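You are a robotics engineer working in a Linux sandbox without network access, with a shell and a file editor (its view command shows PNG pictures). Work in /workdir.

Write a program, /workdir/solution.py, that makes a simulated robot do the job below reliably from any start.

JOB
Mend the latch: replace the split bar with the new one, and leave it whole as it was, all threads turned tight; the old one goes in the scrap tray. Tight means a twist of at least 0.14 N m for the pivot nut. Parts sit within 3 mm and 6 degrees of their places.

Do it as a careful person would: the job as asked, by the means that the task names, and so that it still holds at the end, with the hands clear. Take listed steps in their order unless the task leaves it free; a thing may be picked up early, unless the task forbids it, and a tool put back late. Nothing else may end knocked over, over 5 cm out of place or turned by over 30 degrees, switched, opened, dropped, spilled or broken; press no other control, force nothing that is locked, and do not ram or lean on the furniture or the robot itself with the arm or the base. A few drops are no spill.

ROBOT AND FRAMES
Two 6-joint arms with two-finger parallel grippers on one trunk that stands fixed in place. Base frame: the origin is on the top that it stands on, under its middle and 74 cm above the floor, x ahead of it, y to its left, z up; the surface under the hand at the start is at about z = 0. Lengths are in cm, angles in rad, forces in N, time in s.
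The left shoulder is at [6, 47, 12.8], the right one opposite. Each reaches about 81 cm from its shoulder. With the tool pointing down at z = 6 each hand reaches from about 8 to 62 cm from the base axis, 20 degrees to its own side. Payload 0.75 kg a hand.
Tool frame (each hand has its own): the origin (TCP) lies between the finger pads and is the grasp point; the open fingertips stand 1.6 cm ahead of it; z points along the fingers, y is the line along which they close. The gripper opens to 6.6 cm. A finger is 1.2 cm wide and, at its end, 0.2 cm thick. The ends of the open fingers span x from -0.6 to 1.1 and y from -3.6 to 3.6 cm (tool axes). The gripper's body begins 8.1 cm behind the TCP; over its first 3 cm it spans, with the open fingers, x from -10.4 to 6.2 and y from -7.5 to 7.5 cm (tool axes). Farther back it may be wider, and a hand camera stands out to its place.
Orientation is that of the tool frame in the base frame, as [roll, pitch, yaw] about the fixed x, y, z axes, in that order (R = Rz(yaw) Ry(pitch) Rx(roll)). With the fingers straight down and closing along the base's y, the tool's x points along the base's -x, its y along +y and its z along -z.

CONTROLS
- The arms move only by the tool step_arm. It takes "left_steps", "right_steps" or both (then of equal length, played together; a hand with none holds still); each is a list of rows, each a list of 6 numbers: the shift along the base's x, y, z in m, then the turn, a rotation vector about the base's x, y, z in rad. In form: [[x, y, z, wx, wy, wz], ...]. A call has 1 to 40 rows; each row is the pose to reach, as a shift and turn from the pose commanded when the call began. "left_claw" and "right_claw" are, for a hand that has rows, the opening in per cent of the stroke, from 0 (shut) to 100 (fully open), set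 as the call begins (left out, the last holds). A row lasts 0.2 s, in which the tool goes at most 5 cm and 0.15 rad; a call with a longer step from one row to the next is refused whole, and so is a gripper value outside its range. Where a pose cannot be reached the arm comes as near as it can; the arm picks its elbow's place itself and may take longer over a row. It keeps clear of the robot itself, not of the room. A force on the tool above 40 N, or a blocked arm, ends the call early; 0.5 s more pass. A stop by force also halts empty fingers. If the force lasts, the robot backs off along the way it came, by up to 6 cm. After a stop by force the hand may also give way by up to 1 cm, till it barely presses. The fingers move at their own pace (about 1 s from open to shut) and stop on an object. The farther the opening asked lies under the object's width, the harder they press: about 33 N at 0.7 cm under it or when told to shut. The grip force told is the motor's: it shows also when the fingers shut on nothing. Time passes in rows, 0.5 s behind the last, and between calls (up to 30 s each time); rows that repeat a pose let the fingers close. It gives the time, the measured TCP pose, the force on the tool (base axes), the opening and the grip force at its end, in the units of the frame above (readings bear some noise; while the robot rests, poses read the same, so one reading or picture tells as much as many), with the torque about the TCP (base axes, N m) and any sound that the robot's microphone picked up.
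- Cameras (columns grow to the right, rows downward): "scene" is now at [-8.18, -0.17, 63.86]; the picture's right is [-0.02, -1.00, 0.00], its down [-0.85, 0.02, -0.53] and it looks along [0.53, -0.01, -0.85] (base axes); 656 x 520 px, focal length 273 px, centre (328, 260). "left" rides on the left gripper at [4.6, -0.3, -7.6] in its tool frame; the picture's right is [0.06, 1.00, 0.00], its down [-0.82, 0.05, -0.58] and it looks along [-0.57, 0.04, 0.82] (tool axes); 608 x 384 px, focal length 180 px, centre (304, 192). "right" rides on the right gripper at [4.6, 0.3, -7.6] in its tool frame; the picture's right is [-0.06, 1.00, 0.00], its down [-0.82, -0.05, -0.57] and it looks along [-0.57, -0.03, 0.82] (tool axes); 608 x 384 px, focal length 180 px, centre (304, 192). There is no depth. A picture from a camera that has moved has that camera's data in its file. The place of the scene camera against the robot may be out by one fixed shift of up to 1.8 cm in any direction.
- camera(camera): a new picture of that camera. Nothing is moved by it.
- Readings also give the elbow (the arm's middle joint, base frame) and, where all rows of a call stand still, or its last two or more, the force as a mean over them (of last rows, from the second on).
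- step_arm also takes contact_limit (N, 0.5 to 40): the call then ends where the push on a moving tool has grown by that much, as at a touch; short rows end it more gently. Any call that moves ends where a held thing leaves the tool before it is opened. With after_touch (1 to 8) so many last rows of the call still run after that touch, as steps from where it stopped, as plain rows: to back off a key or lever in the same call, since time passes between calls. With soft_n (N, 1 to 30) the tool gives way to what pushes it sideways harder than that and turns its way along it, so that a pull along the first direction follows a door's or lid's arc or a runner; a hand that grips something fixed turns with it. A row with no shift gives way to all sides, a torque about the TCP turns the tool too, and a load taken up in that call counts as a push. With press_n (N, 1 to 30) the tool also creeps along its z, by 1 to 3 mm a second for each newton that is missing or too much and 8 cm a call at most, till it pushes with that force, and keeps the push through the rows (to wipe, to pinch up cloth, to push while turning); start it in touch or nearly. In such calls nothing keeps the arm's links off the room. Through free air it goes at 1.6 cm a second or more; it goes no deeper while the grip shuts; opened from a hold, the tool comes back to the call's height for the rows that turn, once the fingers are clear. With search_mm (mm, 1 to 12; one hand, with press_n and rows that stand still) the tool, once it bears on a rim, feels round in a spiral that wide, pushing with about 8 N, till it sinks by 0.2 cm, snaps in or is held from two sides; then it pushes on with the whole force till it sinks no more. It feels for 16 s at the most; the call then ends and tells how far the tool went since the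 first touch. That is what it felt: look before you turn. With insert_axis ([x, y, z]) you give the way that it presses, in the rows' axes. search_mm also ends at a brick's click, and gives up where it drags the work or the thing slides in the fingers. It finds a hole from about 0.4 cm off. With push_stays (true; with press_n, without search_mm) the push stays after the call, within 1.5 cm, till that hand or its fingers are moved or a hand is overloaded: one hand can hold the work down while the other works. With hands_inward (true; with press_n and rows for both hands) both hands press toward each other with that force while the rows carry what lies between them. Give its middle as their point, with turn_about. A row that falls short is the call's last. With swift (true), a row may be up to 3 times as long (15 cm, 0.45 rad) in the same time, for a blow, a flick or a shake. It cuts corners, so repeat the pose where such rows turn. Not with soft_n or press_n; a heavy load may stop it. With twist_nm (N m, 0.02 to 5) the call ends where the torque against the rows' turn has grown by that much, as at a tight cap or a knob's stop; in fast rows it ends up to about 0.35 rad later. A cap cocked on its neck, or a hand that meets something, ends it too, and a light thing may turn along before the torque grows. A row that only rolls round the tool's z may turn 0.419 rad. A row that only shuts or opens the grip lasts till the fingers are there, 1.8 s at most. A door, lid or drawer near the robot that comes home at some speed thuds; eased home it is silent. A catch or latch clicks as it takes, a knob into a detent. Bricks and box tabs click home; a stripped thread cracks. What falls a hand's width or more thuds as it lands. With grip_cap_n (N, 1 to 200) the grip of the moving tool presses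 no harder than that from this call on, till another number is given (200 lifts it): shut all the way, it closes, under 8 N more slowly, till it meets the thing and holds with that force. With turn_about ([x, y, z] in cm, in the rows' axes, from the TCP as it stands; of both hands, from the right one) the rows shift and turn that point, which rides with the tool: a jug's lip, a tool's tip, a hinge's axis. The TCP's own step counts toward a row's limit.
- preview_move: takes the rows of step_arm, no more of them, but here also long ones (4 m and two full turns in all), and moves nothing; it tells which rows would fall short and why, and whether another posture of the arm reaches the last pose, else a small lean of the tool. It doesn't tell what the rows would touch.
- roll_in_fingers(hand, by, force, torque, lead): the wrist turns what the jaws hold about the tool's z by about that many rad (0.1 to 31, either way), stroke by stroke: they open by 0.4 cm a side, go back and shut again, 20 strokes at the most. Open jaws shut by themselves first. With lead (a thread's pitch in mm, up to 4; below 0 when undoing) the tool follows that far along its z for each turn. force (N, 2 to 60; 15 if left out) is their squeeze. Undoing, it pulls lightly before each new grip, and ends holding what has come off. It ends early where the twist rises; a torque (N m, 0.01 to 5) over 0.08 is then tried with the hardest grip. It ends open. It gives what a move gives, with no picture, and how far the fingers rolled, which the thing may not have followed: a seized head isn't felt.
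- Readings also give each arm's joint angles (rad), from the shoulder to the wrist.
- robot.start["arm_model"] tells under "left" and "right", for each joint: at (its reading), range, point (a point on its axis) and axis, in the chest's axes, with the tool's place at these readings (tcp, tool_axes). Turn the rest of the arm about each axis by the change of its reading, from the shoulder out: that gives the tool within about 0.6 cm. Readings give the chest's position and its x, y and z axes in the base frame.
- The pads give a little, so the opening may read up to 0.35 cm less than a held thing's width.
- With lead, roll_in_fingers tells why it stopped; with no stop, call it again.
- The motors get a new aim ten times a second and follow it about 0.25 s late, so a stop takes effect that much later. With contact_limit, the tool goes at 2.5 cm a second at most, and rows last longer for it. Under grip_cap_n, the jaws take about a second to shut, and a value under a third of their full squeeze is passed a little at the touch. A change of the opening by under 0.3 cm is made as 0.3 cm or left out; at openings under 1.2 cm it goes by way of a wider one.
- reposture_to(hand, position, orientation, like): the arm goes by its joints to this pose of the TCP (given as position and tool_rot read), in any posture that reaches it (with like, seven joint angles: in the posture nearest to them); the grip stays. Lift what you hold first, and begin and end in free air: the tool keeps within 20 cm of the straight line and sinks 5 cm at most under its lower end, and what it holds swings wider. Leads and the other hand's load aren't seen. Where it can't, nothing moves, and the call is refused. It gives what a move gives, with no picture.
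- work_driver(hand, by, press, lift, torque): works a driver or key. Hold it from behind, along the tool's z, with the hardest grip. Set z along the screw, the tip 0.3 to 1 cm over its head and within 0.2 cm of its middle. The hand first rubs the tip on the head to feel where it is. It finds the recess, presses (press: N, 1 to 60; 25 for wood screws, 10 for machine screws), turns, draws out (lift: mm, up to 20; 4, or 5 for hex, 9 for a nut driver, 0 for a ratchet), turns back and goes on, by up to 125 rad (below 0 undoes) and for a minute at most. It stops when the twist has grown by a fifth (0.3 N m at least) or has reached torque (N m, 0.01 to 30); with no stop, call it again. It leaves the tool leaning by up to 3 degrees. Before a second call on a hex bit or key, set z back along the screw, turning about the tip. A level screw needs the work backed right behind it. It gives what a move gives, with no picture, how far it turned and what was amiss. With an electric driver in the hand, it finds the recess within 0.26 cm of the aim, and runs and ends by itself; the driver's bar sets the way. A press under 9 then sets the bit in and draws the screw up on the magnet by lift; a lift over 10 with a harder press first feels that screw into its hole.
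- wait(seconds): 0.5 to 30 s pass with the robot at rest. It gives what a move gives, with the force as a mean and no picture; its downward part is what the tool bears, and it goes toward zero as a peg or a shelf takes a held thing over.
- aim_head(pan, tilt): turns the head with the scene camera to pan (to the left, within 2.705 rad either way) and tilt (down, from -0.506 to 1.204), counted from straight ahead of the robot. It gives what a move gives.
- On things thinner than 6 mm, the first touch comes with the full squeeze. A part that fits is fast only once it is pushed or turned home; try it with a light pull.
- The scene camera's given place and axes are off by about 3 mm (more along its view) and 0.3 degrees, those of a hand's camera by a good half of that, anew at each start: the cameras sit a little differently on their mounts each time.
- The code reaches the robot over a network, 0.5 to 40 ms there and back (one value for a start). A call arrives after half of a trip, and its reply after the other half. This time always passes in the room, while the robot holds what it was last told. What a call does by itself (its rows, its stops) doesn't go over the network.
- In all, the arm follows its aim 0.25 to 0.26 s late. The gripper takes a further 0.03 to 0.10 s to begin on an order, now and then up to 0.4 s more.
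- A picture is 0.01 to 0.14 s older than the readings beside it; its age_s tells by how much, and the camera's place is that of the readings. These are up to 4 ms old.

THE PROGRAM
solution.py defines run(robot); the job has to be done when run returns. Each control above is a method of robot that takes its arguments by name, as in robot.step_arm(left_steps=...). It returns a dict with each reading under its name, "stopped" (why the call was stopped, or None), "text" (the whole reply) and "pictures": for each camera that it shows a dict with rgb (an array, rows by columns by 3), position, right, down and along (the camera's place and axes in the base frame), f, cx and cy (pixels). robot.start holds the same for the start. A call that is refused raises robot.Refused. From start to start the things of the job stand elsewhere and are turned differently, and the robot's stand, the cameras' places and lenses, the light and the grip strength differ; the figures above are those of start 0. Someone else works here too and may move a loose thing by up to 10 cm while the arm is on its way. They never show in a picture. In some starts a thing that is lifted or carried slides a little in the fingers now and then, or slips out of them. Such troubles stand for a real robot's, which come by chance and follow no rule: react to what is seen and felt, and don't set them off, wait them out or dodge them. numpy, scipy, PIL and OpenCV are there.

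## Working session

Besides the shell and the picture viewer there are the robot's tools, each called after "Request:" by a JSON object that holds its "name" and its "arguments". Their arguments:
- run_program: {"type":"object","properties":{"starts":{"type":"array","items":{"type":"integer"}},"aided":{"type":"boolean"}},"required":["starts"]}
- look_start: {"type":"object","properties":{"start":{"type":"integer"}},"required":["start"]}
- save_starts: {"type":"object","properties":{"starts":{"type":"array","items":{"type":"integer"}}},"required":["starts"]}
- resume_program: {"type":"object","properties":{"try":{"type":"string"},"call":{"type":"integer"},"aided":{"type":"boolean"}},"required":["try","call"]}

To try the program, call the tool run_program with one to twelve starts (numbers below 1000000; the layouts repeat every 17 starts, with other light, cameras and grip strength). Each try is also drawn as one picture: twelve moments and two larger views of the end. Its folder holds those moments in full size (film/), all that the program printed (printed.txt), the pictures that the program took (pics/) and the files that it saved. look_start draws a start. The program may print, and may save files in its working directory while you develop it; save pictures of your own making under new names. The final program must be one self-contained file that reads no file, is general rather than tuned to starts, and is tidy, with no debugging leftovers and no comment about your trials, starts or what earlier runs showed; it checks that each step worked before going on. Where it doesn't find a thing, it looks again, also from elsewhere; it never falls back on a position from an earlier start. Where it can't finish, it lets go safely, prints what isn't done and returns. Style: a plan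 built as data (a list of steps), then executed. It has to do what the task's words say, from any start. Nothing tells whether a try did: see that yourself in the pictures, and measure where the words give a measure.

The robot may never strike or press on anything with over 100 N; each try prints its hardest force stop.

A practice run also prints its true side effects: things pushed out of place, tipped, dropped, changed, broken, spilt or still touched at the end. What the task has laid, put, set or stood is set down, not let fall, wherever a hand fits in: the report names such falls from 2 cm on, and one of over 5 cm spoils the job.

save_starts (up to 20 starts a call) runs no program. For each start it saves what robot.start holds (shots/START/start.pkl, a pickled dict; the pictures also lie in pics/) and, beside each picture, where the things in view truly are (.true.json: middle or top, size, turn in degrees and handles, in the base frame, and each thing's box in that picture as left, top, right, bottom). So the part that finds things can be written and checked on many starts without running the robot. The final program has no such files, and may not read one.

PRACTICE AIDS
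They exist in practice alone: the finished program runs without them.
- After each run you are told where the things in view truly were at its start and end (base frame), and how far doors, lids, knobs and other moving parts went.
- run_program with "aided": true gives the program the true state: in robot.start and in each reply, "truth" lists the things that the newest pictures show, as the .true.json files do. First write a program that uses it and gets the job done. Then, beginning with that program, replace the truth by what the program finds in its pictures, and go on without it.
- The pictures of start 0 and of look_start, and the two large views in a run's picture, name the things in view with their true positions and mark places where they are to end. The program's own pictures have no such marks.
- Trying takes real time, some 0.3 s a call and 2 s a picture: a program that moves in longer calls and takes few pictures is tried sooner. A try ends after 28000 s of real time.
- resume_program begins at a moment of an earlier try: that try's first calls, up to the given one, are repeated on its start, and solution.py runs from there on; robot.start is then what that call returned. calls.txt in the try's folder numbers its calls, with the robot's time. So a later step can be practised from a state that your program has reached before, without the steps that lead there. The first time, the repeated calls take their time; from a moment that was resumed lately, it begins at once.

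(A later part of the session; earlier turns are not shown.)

View /workdir/v/a.png

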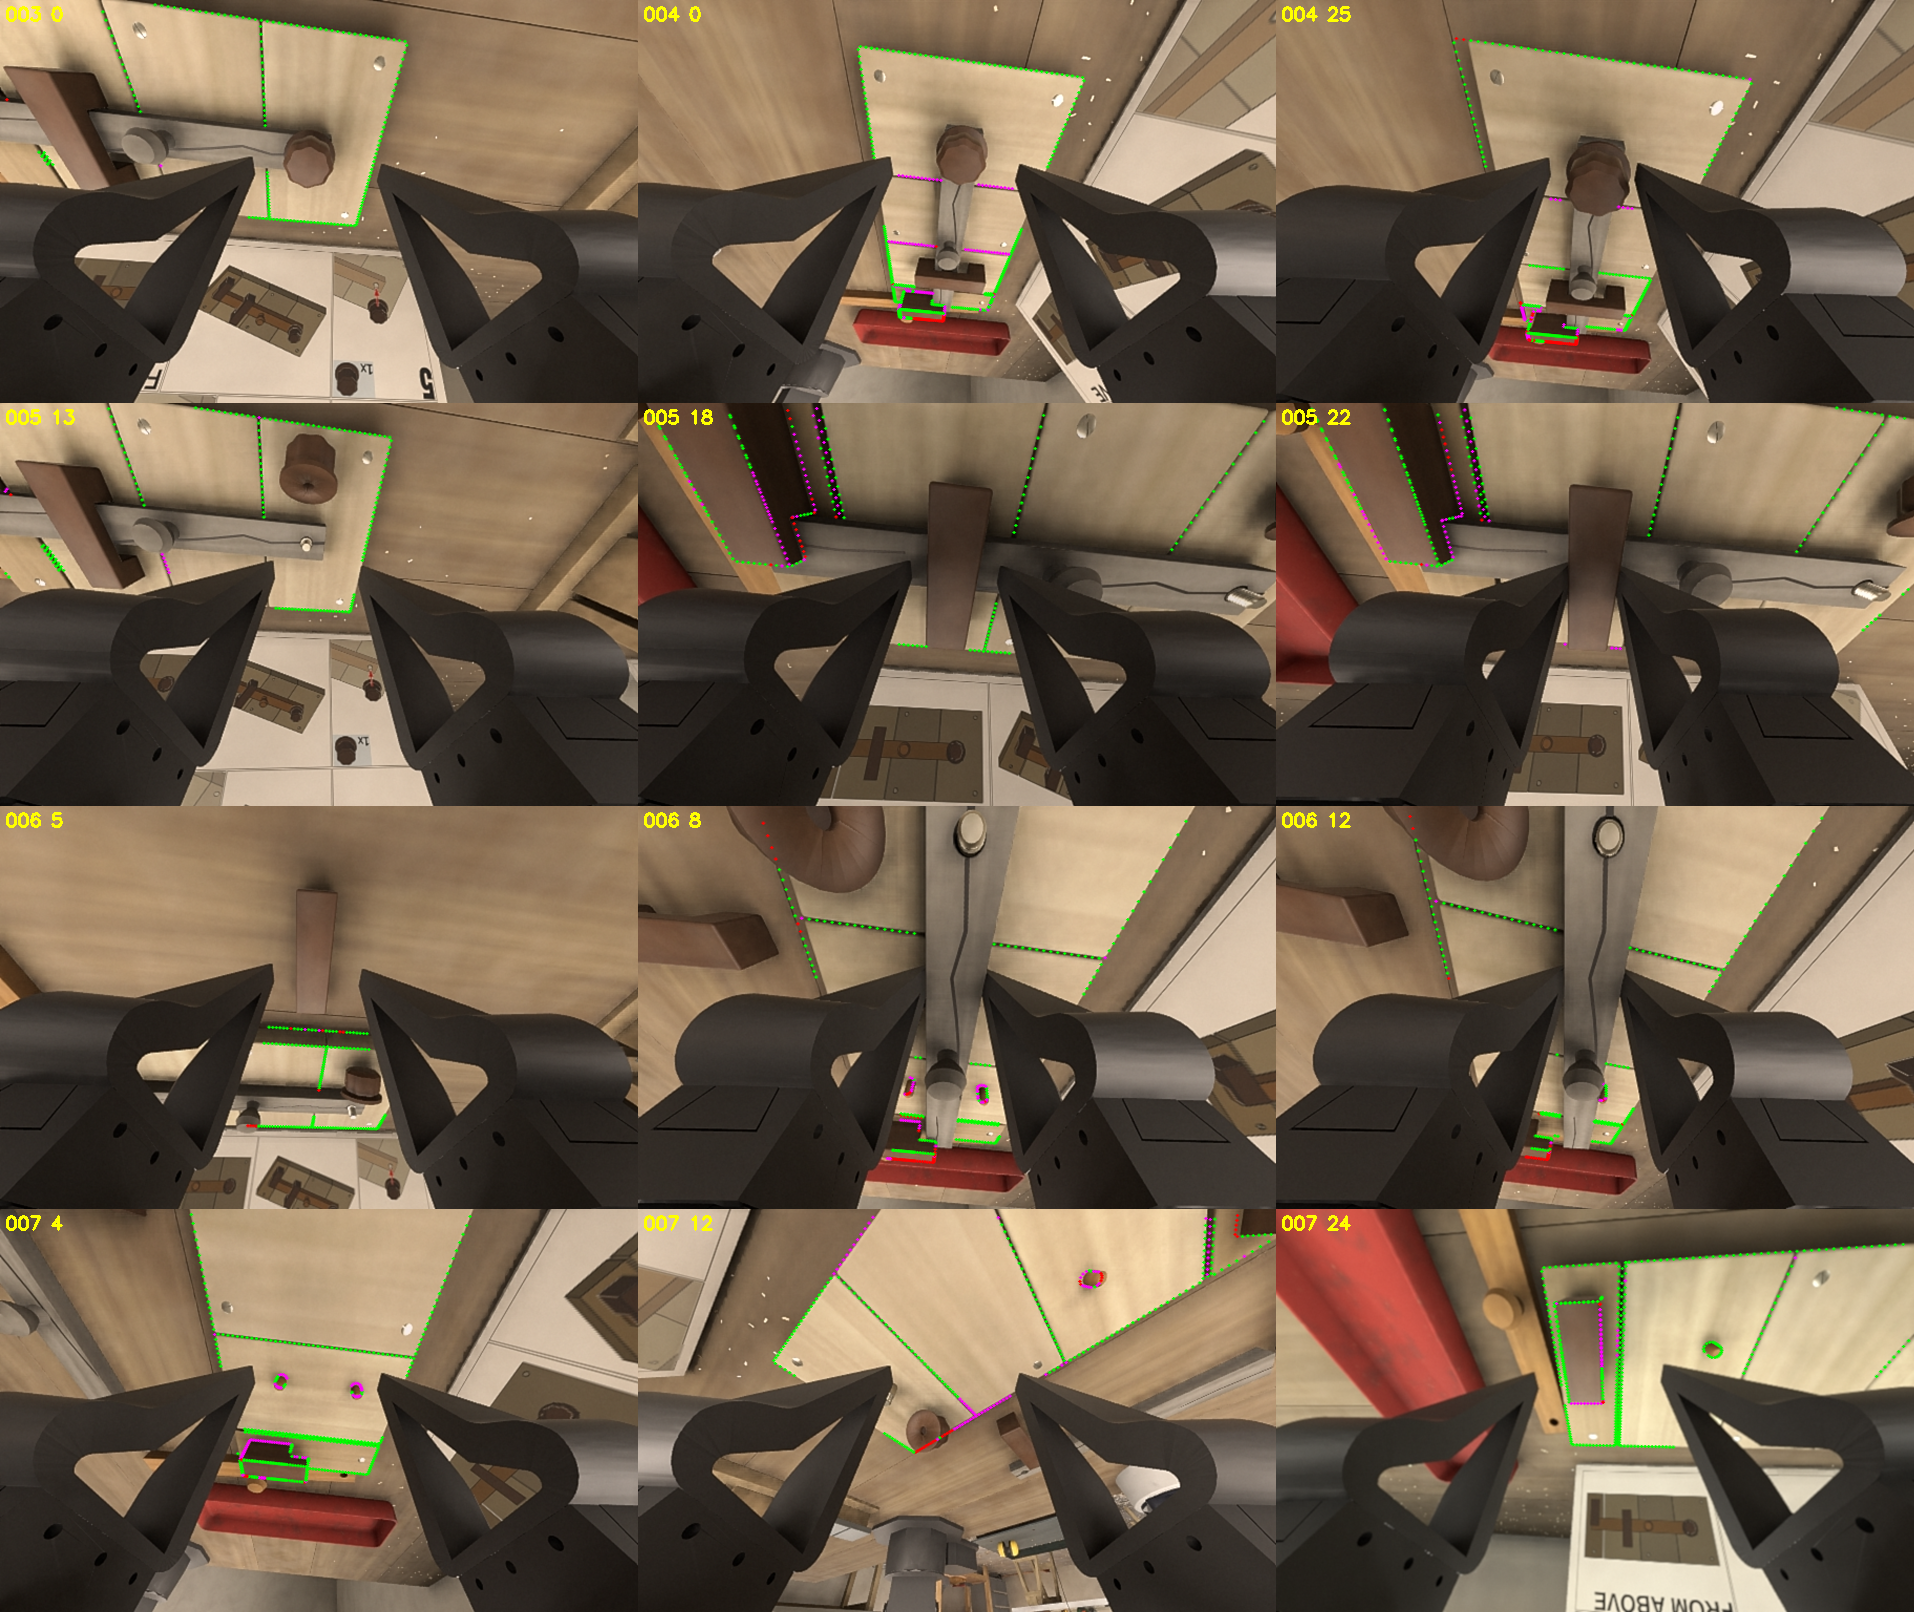

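```bash
cd /workdir; ls; ls dev src runs v | head -100; cat src/a_head.py; cat src/b_models.py
```

```text
dev
pics
runs
shots
solution.py
src
start0
v
dev:
board_fits.pkl
e1.py
e2.py
e3.py
e4.py
e5.py
e6.py
lib0.py
mont.py
t1.py
t2.py
t3.py
t4.py
vt.py

runs:
002_start0
003_start0
004_start0
005_start0
006_start0
007_start0

src:
a_head.py
b_models.py
c_vision.py

v:
a.png
b.png
c.png
m0.png
m1.png
m2.png
"""Mend the door latch: swap the split bar for the new one.

Lengths are in cm and angles in rad. A pose is a 4x4 matrix in the base frame.
The arms' readings are too coarse for the fits, so solid models of the parts
are laid over the pictures: the latch board tells where a hand truly is, and a
part's outline tells how it lies on the bench or in the fingers.
"""
import cv2
import numpy as np
from scipy.spatial import ConvexHull
from scipy.spatial.transform import Rotation

DEG = np.pi / 180
UP = np.array([0.0, 0.0, 1.0])


# ---------------------------------------------------------------- poses

def pose(position=(0, 0, 0), rotation=None):
    result = np.eye(4)
    result[:3, 3] = position
    if rotation is not None:
        result[:3, :3] = rotation
    return result


def rotation(vector):
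    return Rotation.from_rotvec(vector).as_matrix()


def rotvec(matrix):
    return Rotation.from_matrix(matrix[:3, :3]).as_rotvec()


def flat(x, y, z=0.0, yaw=0.0):
    """An upright pose."""
    return pose((x, y, z), rotation(UP * yaw))


def inverse(frame):
    return pose(-frame[:3, :3].T @ frame[:3, 3], frame[:3, :3].T)


def apply(frame, points):
    return np.asarray(points, float) @ frame[:3, :3].T + frame[:3, 3]


def shifted(frame, shift):
    return pose(shift) @ frame


def turned(frame, vector, about):
    """The pose turned by a rotation vector about a point."""
    return pose(about, rotation(vector)) @ pose(-np.asarray(about, float)) @ frame


def heading(frame):
    return np.arctan2(frame[1, 0], frame[0, 0])


def tilt(frame):
    return np.arccos(np.clip(frame[2, 2], -1, 1))


def wrap(angle):
    return (angle + np.pi) % (2 * np.pi) - np.pi


def norm(vector):
    return float(np.linalg.norm(vector))


# ---------------------------------------------------------------- models

# Colours of level faces against the bench: log brightness, log red/green, log green/blue.
COLOURS = {
    "bench": (0.0, 0.0, 0.0),
    "plank": (0.55, -0.06, -0.05),
    "jamb": (0.25, 0.0, 0.05),
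    "walnut": (-0.2, 0.08, -0.05),
    "beech": (0.2, 0.12, 0.2),
    "dowel": (-0.15, 0.16, 0.25),
    "grey": (0.1, -0.11, -0.15),
    "steel": (0.3, -0.07, -0.08),
    "red": (-0.3, 0.62, -0.1),
    "finger": (-1.0, -0.09, -0.15),
}
SIDE_SHADE = np.array([-0.9, 0.04, 0.08])
CHANNEL_WEIGHT = np.array([1.0, 4.0, 4.0])


class Solid:
    """A convex piece of a thing, with points spread along its edges."""

    def __init__(self, corners, colour, spacing=0.25, traced=True):
        self.corners = np.asarray(corners, float)
        self.colour = np.array(COLOURS[colour])
        hull = ConvexHull(self.corners)
        self.planes, face = np.unique(hull.equations.round(5), axis=0, return_inverse=True)
        self.centre = self.corners.mean(0)
        self.radius = np.linalg.norm(self.corners - self.centre, axis=1).max()
        rows = []
        for i, j in np.ndindex(hull.neighbors.shape if traced else (0, 0)):
            one, other = face[i], face[hull.neighbors[i, j]]
            if one < other:
                a, b = self.corners[np.delete(hull.simplices[i], j)]
                count = max(1, round(norm(b - a) / spacing))
                rows += [[*(a + (b - a) * (k + 0.5) / count), *((b - a) / count),
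                          *self.planes[one, :3], *self.planes[other, :3]] for k in range(count)]
        self.edges = np.array(rows).reshape(-1, 4, 3)


def box(xs, ys, zs, colour, **options):
    return Solid([(x, y, z) for x in xs for y in ys for z in zs], colour, **options)


def lathe(x, y, profile, colour, sides=20, **options):
    """An upright round piece; the profile lists (height, radius)."""
    angles = np.arange(sides) * 2 * np.pi / sides
    return Solid([(x + r * np.cos(a), y + r * np.sin(a), z) for z, r in profile for a in angles],
                 colour, **options)


class Model:
    """The solids of a thing, and dark seams on it as pairs of end points."""

    def __init__(self, solids, seams=()):
        self.solids = solids
        self.corners = np.vstack([solid.corners for solid in solids])
        rows = []
        for a, b in np.array(seams, float):
            count = round(norm(b - a) / 0.35)
            rows += [[a + (b - a) * (k + 0.5) / count, (b - a) / count] for k in range(count)]
        self.seams = np.array(rows).reshape(-1, 2, 3)


def make_models(G):
    bx=G['bx']
    board = Model(
        [box((-bx, bx), (G['g3']+G['gw'], G['y1']), (0, 2.2), "plank", spacing=0.35),
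         box((-bx, bx), (G['y0'], G['g3']-G['gw']), (0, 2.2), "jamb", spacing=0.35),
         box((G['k0'], G['k1']), (G['ky']-1.2, G['ky']+1.2), (2.2, 4.9), "walnut"),
         box((G['k0'], G['k2']), (G['ky']-1.2, G['ky']+1.2), (G['kz'], 4.9), "walnut"),
         lathe(G['p0'], G['py'], [(2.2, G['pr']), (G['pz']-0.2, G['pr']), (G['pz'], G['pr']-0.12)], "dowel", 12),
         lathe(G['p1'], G['py'], [(2.2, G['pr']), (G['pz']-0.2, G['pr']), (G['pz'], G['pr']-0.12)], "dowel", 12),
         lathe(0, 0, [(2.2, 0.4), (G['sz'], 0.4)], "steel", 12, traced=False)],
        [((-bx+.1, y, 2.2), (bx-.1, y, 2.2)) for y in (G['g1'], G['g2'], G['g3'])])
    def bar(colour):
        return Model([box((-1.4, 1.4), (-25.5, 1.5), (0, G['bz']), colour, spacing=0.35),
                      lathe(0, -12, [(G['bz'], G['nr']), (G['kn0'], G['nr'])], colour, 12),
                      lathe(0, -12, [(G['kn0'], G['nr']), (G['kn1'], G['kr']), (4.0, G['kt'])], colour)])
    staple = Model([box((-4.2, 4.2), (-1.2, 1.2), (G['sg'], 2.7), "walnut"),
                    box((-4.2, -G['sl']), (-1.2, 1.2), (0, 2.7), "walnut"),
                    box((G['sl'], 4.2), (-1.2, 1.2), (0, 2.7), "walnut")])
    nut = Model([lathe(0, 0, [(0, G['fr']), (G['fz'], G['fr'])], "walnut", 32),
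                 lathe(0, 0, [(G['fz'], G['r']), (G['cz'], G['r']), (G['tz'], G['tr'])], "walnut", 32)])
    return {'board': board, 'old bar': bar('grey'), 'new bar': bar('beech'), 'staple': staple, 'nut': nut}

GEO = dict(bx=7.5, y1=5.0, y0=-27.0, g1=-4.0, g2=-13.0, g3=-22.2, gw=0.2, k0=-5.9, k1=-1.5, k2=0.4, ky=-24.6, kz=3.85,
           p0=-2.5, p1=3.7, py=-16.0, pr=0.4, pz=3.3, sz=4.7, bz=1.5, nr=0.6, kn0=2.3, kn1=3.4, kr=1.2, kt=0.9,
           sg=1.65, sl=2.0, fr=1.8, fz=0.3, r=1.47, cz=2.25, tz=2.5, tr=1.25)
MODELS = make_models(GEO)
MODELS["fingers"] = None

FINGER_OUTLINE = [(0.7, 0, 1.8), (-0.7, 0, 1.8), (0.7, 0.3, 1.8), (-0.7, 0.3, 1.8),
                  (-3.1, 0.6, -5.2), (-3.1, 3.0, -5.2), (2.1, 2.5, -3.6), (1.5, 0.5, -3.6)]
KNUCKLE_OUTLINE = [(x, y, z) for y in (0.6, 3.4) for x, z in
                   ((2.2, -3.4), (2.7, -4.5), (2.4, -5.8), (1.4, -7.5), (-2.6, -7.5), (-2.6, -5))]
FINGERS = {side: Model([Solid(np.array(outline) * (1, side, 1), "finger", traced=False)
                        for outline in (FINGER_OUTLINE, KNUCKLE_OUTLINE)]) for side in (-1, 1)}
```

```bash
cd /workdir; cat src/c_vision.py; cat dev/vt.py; cat dev/t4.py; cat dev/lib0.py; cat dev/mont.py
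```

```text
# ---------------------------------------------------------------- vision

class Picture:
    """A picture and its camera, whose axes are right, down and along."""

    def __init__(self, data, camera=None):
        self.rgb = data["rgb"].astype(np.float32) + 6
        self.size = np.array(self.rgb.shape[1::-1])
        self.f = data["f"]
        self.middle = np.array([data["cx"], data["cy"]]) - 0.5
        axes = np.column_stack([data["right"], data["down"], data["along"]])
        self.camera = camera if camera is not None else pose(
            data["position"], Rotation.from_matrix(axes).as_matrix())
        self.smooth = cv2.GaussianBlur(self.rgb, (0, 0), 0.8)
        self.cache = {}

    def project(self, points):
        local = (points - self.camera[:3, 3]) @ self.camera[:3, :3]
        depth = np.maximum(local[..., 2:], 0.5)
        return self.middle + self.f * local[..., :2] / depth, depth[..., 0]

    def rays(self, pixels):
        local = np.column_stack([(pixels - self.middle) / self.f, np.ones(len(pixels))])
        return local @ self.camera[:3, :3].T

    def inside(self, pixels, margin=4):
        return np.all((pixels > margin) & (pixels < self.size - 1 - margin), axis=-1)

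    def slopes(self, blur):
        """Colour gradients and a dark-line response, about one for a unit step."""
        if blur not in self.cache:
            colours = cv2.GaussianBlur(tones(self.smooth), (0, 0), blur)
            gain = 2.5 * np.hypot(blur, 1.2)
            slopes = [cv2.Sobel(colours, cv2.CV_32F, *order, ksize=3) * (gain / 8)
                      for order in ((1, 0), (0, 1))]
            line = cv2.Laplacian(colours[..., 0], cv2.CV_32F) * (gain ** 3 / 6)
            self.cache[blur] = np.dstack(slopes + [line])
        return self.cache[blur]


def tones(rgb):
    red, green, blue = np.moveaxis(np.log(rgb), -1, 0)
    return np.stack([(red + green + blue) / 3, red - green, green - blue], -1)


def sample(image, pixels):
    grid = pixels.astype(np.float32)
    return cv2.remap(image, grid[..., 0], grid[..., 1], cv2.INTER_LINEAR,
                     borderMode=cv2.BORDER_REPLICATE)


def cast(picture, pixels, things):
    """Depth and expected colour at these pixels; things are (model, pose) pairs."""
    rays = picture.rays(pixels)
    depths = np.full(len(rays), np.inf)
    colours = np.zeros((len(rays), 3))
    for model, place in things:
        origin = apply(inverse(place), picture.camera[:3, 3])
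        local = rays @ place[:3, :3]
        units = local / np.linalg.norm(local, axis=1, keepdims=True)
        for solid in model.solids:
            offset = solid.centre - origin
            near = np.flatnonzero(offset @ offset - (units @ offset) ** 2 < solid.radius ** 2)
            if not len(near):
                continue
            rate = local[near] @ solid.planes[:, :3].T
            rate[np.abs(rate) < 1e-9] = 1e-9
            reach = -(solid.planes[:, :3] @ origin + solid.planes[:, 3]) / rate
            entries = np.where(rate < 0, reach, -np.inf)
            entry, leave = entries.max(1), np.where(rate > 0, reach, np.inf).min(1)
            hit = (entry < leave) & (entry > 0) & (entry < depths[near])
            upward = solid.planes[entries.argmax(1)[hit], :3] @ place[2, :3]
            depths[near[hit]] = entry[hit]
            colours[near[hit]] = solid.colour + np.outer(1 - np.maximum(upward, 0), SIDE_SHADE)
    return depths, colours


class Outline:
    """The visible edge points of a thing, each with the colour step expected across it."""

    def __init__(self, picture, model, place, others):
        eye = apply(inverse(place), picture.camera[:3, 3])
        edges = np.concatenate([solid.edges for solid in model.solids])
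        facing = np.einsum("nkj,nj->nk", edges[:, 2:], eye - edges[:, 0]) > 0
        sharp = np.einsum("nj,nj->n", edges[:, 2], edges[:, 3]) < 0.5
        keep = (facing[:, 0] != facing[:, 1]) | (facing.all(1) & sharp)
        local = np.concatenate([edges[keep, :2], model.seams])
        seam = np.arange(len(local)) >= keep.sum()
        points = apply(place, local[:, 0])
        pixels, depth = picture.project(points)
        along = picture.project(apply(place, local.sum(1)))[0] - pixels
        length = np.linalg.norm(along, axis=1) + 1e-9
        normal = along[:, ::-1] * (1, -1) / length[:, None]
        offsets = np.array([-5.0, -1.5, 1.5, 5.0])
        probes = pixels + offsets[:, None, None] * normal
        depths, colours = cast(picture, probes.reshape(-1, 2), [(model, place)] + others)
        depths, colours = depths.reshape(4, -1), colours.reshape(4, -1, 3)
        slack = 0.15 + np.abs(offsets)[:, None] * 3 * depth / picture.f
        step = (colours[2] - colours[1]) * CHANNEL_WEIGHT
        contrast = np.linalg.norm(step, axis=1)
        keep = (picture.inside(pixels) & (depth > 1) & np.all(depths > depth - slack, axis=0)
                & np.where(seam, contrast < 0.6, contrast > 0.25))
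        self.local, self.points, self.normal = local[keep, 0], points[keep], normal[keep]
        self.seam = seam[keep]
        self.weight = np.minimum(length[keep] / 5, 1)
        self.direction = step[keep] * CHANNEL_WEIGHT / np.maximum(contrast[keep, None], 0.25)
        self.direction[self.seam] = (1, 0, 0)
        self.contrast = np.where(seam, 0.3, np.clip(0.5 * contrast, 0.2, 0.35))[keep]

    def scores(self, picture, points, blur):
        """How well the picture bears out each of many placings of the points."""
        pixels = picture.project(points)[0]
        index = np.clip(np.rint(pixels), 0, picture.size - 1).astype(int)
        wanted = np.column_stack([self.direction * self.normal[:, :1],
                                  self.direction * self.normal[:, 1:], np.zeros(len(self.seam))])
        wanted[self.seam] = (0, 0, 0, 0, 0, 0, 1)
        found = np.einsum("hnk,nk->hn", picture.slopes(blur)[index[..., 1], index[..., 0]],
                          (wanted / self.contrast[:, None]).astype(np.float32))
        found = np.tanh(np.maximum(found, -0.3)) * picture.inside(pixels, 0)
        return found @ self.weight / self.weight.sum()

    def measure(self, picture, pixels, reach):
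        """The distance from each pixel to its edge along the normal, and that edge's strength."""
        offsets = np.arange(-reach - 2.5, reach + 2.6, 0.5)
        tangent = self.normal[:, ::-1] * (1, -1)
        line = pixels[:, None] + offsets[:, None] * self.normal[:, None]
        profile = sum(sample(picture.smooth, line + k * tangent[:, None]) for k in (-1.5, 0, 1.5))
        red, green, blue = np.moveaxis(profile / profile.mean(1, keepdims=True), -1, 0)
        profile = np.einsum("knm,nk->nm", np.array([(red + green + blue) / 3, red - green,
                                                    green - blue]), self.direction)
        response = np.where(self.seam[:, None],
                            (profile[:, :-8] + profile[:, 8:] - 2 * profile[:, 4:-4]),
                            (profile[:, 6:-2] - profile[:, 2:-6]) * 1.7) / self.contrast[:, None]
        before, middle, after = response[:, :-2], response[:, 1:-1], response[:, 2:]
        offsets = offsets[5:-5]
        merit = np.tanh(middle / 1.5) * np.exp(-0.5 * (offsets / reach) ** 2)
        merit[(middle < before) | (middle < after)] = 0
        rows, best = np.arange(len(pixels)), merit.argmax(1)
        before, middle, after = before[rows, best], middle[rows, best], after[rows, best]
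        nudge = 0.25 * (after - before) / np.maximum(2 * middle - before - after, 1e-6)
        strength = np.where(merit[rows, best] > 0, np.clip((middle - 0.25) / 0.5, 0, 1), 0)
        return offsets[best] + np.clip(nudge, -0.5, 0.5), strength


class Fit:
    """A thing's pose in a picture. Support is the share of its outline that was found."""

    def __init__(self, place, support=0.0, extent=0.0, spread=None):
        self.pose, self.support, self.extent, self.spread = place, support, extent, spread


def fit(picture, model, guess, pivot, spread, others=(), carried=(), search=True):
    """Lay a model over a picture.

    The guess may be off by `spread`: shifts along and turns about the axes of
    the pose `pivot`. `others` stay where they are; `carried` move with the model.
    """
    spread = np.asarray(spread, float)

    def motion(change):
        return pivot @ pose(change[:3], rotation(change[3:])) @ inverse(pivot)

    def trace(change):
        move = motion(change)
        return Outline(picture, model, move @ guess,
                       list(others) + [(thing, move @ place) for thing, place in carried])

    def placings(outline, changes):
        points = apply(inverse(pivot) @ guess, outline.local)
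        moved = points @ rotation(changes[:, 3:]).transpose(0, 2, 1) + changes[:, None, :3]
        return apply(pivot, moved)

    def refine(change, reaches):
        for reach in reaches:
            outline = trace(change)
            if outline.weight.sum() < 4:
                return Fit(guess), -1.0
            nudged = change + np.vstack([np.zeros(6), np.eye(6) * 1e-4])
            pixels = picture.project(placings(outline, nudged))[0]
            slope = np.einsum("knj,nj->nk", pixels[1:] - pixels[0], outline.normal) / 1e-4
            distance, strength = outline.measure(picture, pixels[0], reach)
            step = np.zeros(6)
            for scale in (reach, reach / 2, reach / 3, reach / 4):
                miss = distance - slope @ step
                weight = outline.weight * strength / (1 + (miss / scale) ** 2) ** 2 / 1.5
                certainty = slope.T @ (slope * weight[:, None]) + np.diag(spread ** -2)
                step = np.linalg.solve(certainty, slope.T @ (weight * distance) - change / spread ** 2)
            change = change + step
        found = outline.weight @ (strength * np.exp(-(miss / 1.5) ** 4))
        result = Fit(motion(change) @ guess, found / outline.weight.sum(), found,
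                     np.sqrt(np.diag(np.linalg.inv(certainty))))
        result.change = change; result.debug = (outline, pixels[0], distance, strength, miss)
        return result, result.support - 0.004 * np.sum((change / spread) ** 2)

    starts = [np.zeros(6)]
    outline = trace(starts[0])
    if search and outline.weight.sum() >= 4:
        random = np.random.default_rng(0)
        changes = random.normal(size=(1500, 6)) * spread
        for blur, width in ((5, 0.4), (3.5, 0.2), (2, 0.1), (1, 0)):
            scores = (outline.scores(picture, placings(outline, changes), blur)
                      - 0.004 * np.sum((changes / spread) ** 2, axis=1))
            best = changes[np.argsort(-scores)[:25]]
            changes = np.vstack([best, np.repeat(best, 30, axis=0)
                                 + random.normal(size=(750, 6)) * spread * width])
        starts.append(best[0])
    return max((refine(start, (6, 4, 3, 2.5)) for start in starts), key=lambda pair: pair[1])[0]

import sys, glob, pickle, time
sys.path.insert(0,'/workdir/dev')
from mont import mont
for _f in ('a_head','b_models','c_vision'): exec(open(f'/workdir/src/{_f}.py').read())
def tool(d,h): return pose(d[h+'_position'],Rotation.from_euler('xyz',d[h+'_tool_rot']).as_matrix())
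def fingers(T,w): return [(FINGERS[s], T@pose((0,s*w/2,0))) for s in (-1,1)]
def tpose(t):
    c=np.array(t['centre']); y=t['yaw']*DEG+np.pi/2
    n=t['name']
    if n in('split bar','new bar'): return flat(*c,y)@pose((0,12,-2))
    if n=='latch staple': return flat(*c,y)@pose((0,0,-1.35))
    if n=='pivot nut': return flat(*c,y)@pose((0,0,-1.25))
NAMES={'split bar':'old bar','new bar':'new bar','latch staple':'staple','pivot nut':'nut'}
def draw(pic,fits,sc=1.5,things=()):
    im=cv2.resize(np.clip(pic.rgb[...,::-1]-6,0,255).astype('u1'),None,fx=sc,fy=sc,interpolation=cv2.INTER_CUBIC)
    for r in fits:
        if not hasattr(r,'debug'): continue
        o,px,dist,st,miss=r.debug
        for p,n,d,s,m in zip(px,o.normal,dist,st,miss):
            q=(p+n*(d-m)+.5)*sc-.5
            cv2.circle(im,tuple((q*16).astype(int)),16,(0,255,0) if s>.5 and abs(m)<1 else ((0,0,255) if s<=.5 else (255,0,255)),-1,cv2.LINE_AA,4)
    return im
exec(open('/workdir/dev/vt.py').read())
np.set_printoptions(precision=2,suppress=True,linewidth=200)
BOARD=flat(37.7,18)
data=[]
sel=[('003',[0,1,2]),('004',[0,1,2,25,26]),('005',[12,13,16,17,18,19,20,22,25]),('006',[4,5,6,7,8,9,10,12,14]),('007',[3,4,5,6,12,22,23,24,25,26,28])]
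ims=[]
for r,idx in sel:
    fs=sorted(glob.glob(f'runs/{r}_start0/shot*.pkl'))
    for i in idx:
        if i>=len(fs): continue
        d=pickle.load(open(fs[i],'rb')); h=list(d['pictures'])[0]
        if h=='scene': continue
        T=tool(d,h); pic=Picture(d['pictures'][h])
        things={NAMES[t['name']]:tpose(t) for t in d['truth'] if t['name'] in NAMES and t['tilt']<20}
        t0=time.time()
        res=fit(pic,MODELS['board'],BOARD,T,[.6,.6,.6,3*DEG,3*DEG,3*DEG],fingers(T,d[h+'_width']),[(MODELS[k],v) for k,v in things.items()])
        Tt=BOARD@inverse(res.pose)@T
        print(r,i,h,T[:3,3],'yaw %4.0f'%(wrap(heading(T)-np.pi)/DEG),'sup %.2f ext %3.0f'%(res.support,res.extent),'dp',Tt[:3,3]-T[:3,3],'dr',rotvec(Tt@inverse(T))/DEG,'tool',rotvec(inverse(T)@Tt)/DEG,'sd',res.spread[:3],res.spread[3:]/DEG,'%.1fs'%(time.time()-t0))
        im=draw(pic,[res],1.05); cv2.putText(im,f'{r} {i}',(5,20),0,.6,(0,255,255),2); ims.append(im)
        data.append((fs[i],h,Tt,res.support))
pickle.dump(data,open('dev/board_fits.pkl','wb'))
mont(ims[::3][:12],'v/a.png',3,1)
import numpy as np, pickle, time
from scipy.spatial.transform import Rotation as Rot

def down(yaw=0.0, pitch=0.0, roll=0.0):
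    """fingers down; yaw about z (deg); pitch>0 points the fingers forward"""
    base = np.diag([-1.0, 1.0, -1.0])
    return Rot.from_euler('z', yaw, degrees=True).as_matrix() @ Rot.from_euler('y', -pitch, degrees=True).as_matrix() @ Rot.from_euler('x', roll, degrees=True).as_matrix() @ base

class Bot:
    def __init__(s, robot):
        s.r = robot; s.last = dict(robot.start); s.n = 0; s.log=[]
    def take(s, rep):
        s.last.update({k: v for k, v in rep.items()})
        return rep
    def pose(s, h):
        return np.array(s.last[h + '_position'], float), Rot.from_euler('xyz', s.last[h + '_tool_rot']).as_matrix()
    def rel(s, h, d, w=(0, 0, 0), step=2.5, wstep=0.12, hold=1, claw=None, **kw):
        d = np.array(d, float); w = np.array(w, float)
        n = int(max(1, np.ceil(np.linalg.norm(d) / step), np.ceil(np.linalg.norm(w) / wstep)))
        rows = [list(d * k / n / 100) + list(w * k / n) for k in range(1, n + 1)]
        rows += [rows[-1]] * hold
        a = {h + '_steps': [[float(x) for x in r] for r in rows]}
        if claw is not None: a[h + '_claw'] = claw
        rep = s.take(s.r.step_arm(**a, **kw))
        s.show(h, 'rel %s %s %s' % (np.round(d, 2), np.round(w, 3), kw), rep)
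        return rep
    def show(s, h, tag, rep):
        print(tag, '| t', rep.get('t'), 'p', rep.get(h + '_position'), 'r', rep.get(h + '_tool_rot'), 'F', rep.get(h + '_wrist_force'), 'T', rep.get(h + '_ft_torque'), 'w', rep.get(h + '_width'), 'g', rep.get(h + '_gripper_force'), 'stop', rep.get('stopped'), [l for l in rep['text'].split('\n') if not l.startswith(('t:', 'left', 'right', 'chest', 'head'))])
    def goto(s, h, p, R, it=1, **kw):
        for i in range(it):
            p0, R0 = s.pose(h)
            rep = s.rel(h, np.array(p) - p0, Rot.from_matrix(R @ R0.T).as_rotvec(), **kw)
        return rep
    def pic(s, c, tag=''):
        rep = s.take(s.r.camera(camera=c))
        d = dict(s.last); d.update(rep); d['tag'] = tag
        pickle.dump(d, open('shot_%03d_%s.pkl' % (s.n, c), 'wb')); s.n += 1
        return rep['pictures'][c]

    def call(s, h, name, **kw):
        rep = s.take(getattr(s.r, name)(**kw))
        s.show(h, '%s %s' % (name, kw), rep)
        known = ('t:', 'left_', 'right_', 'chest', 'head', 'left joints', 'right joints')
        print('   TEXT:', [l for l in rep['text'].split('\n') if not l.startswith(known)])
        return rep
    def truth(s, *names):
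        print('   truth', [(t['name'], t.get('centre'), t['yaw'], t.get('tilt')) for t in s.last.get('truth', []) if t['name'] in names])
import sys, glob, cv2, numpy as np
def mont(files, out, cols=2, sc=1.5, flip=False, crop=None):
    ims=[]
    for f in files:
        im=cv2.imread(f) if isinstance(f,str) else f
        if crop: im=im[crop[1]:crop[3],crop[0]:crop[2]]
        if flip: im=im[::-1,::-1]
        im=cv2.resize(np.ascontiguousarray(im),None,fx=sc,fy=sc,interpolation=cv2.INTER_CUBIC)
        if isinstance(f,str): cv2.putText(im,f.split('/')[-1],(5,18),0,0.6,(0,255,255),1)
        ims.append(im)
    H=max(i.shape[0] for i in ims); W=max(i.shape[1] for i in ims)
    ims=[np.pad(i,((0,H-i.shape[0]),(0,W-i.shape[1]),(0,0))) for i in ims]
    while len(ims)%cols: ims.append(ims[0]*0)
    cv2.imwrite(out,np.vstack([np.hstack(ims[i:i+cols]) for i in range(0,len(ims),cols)]))
```

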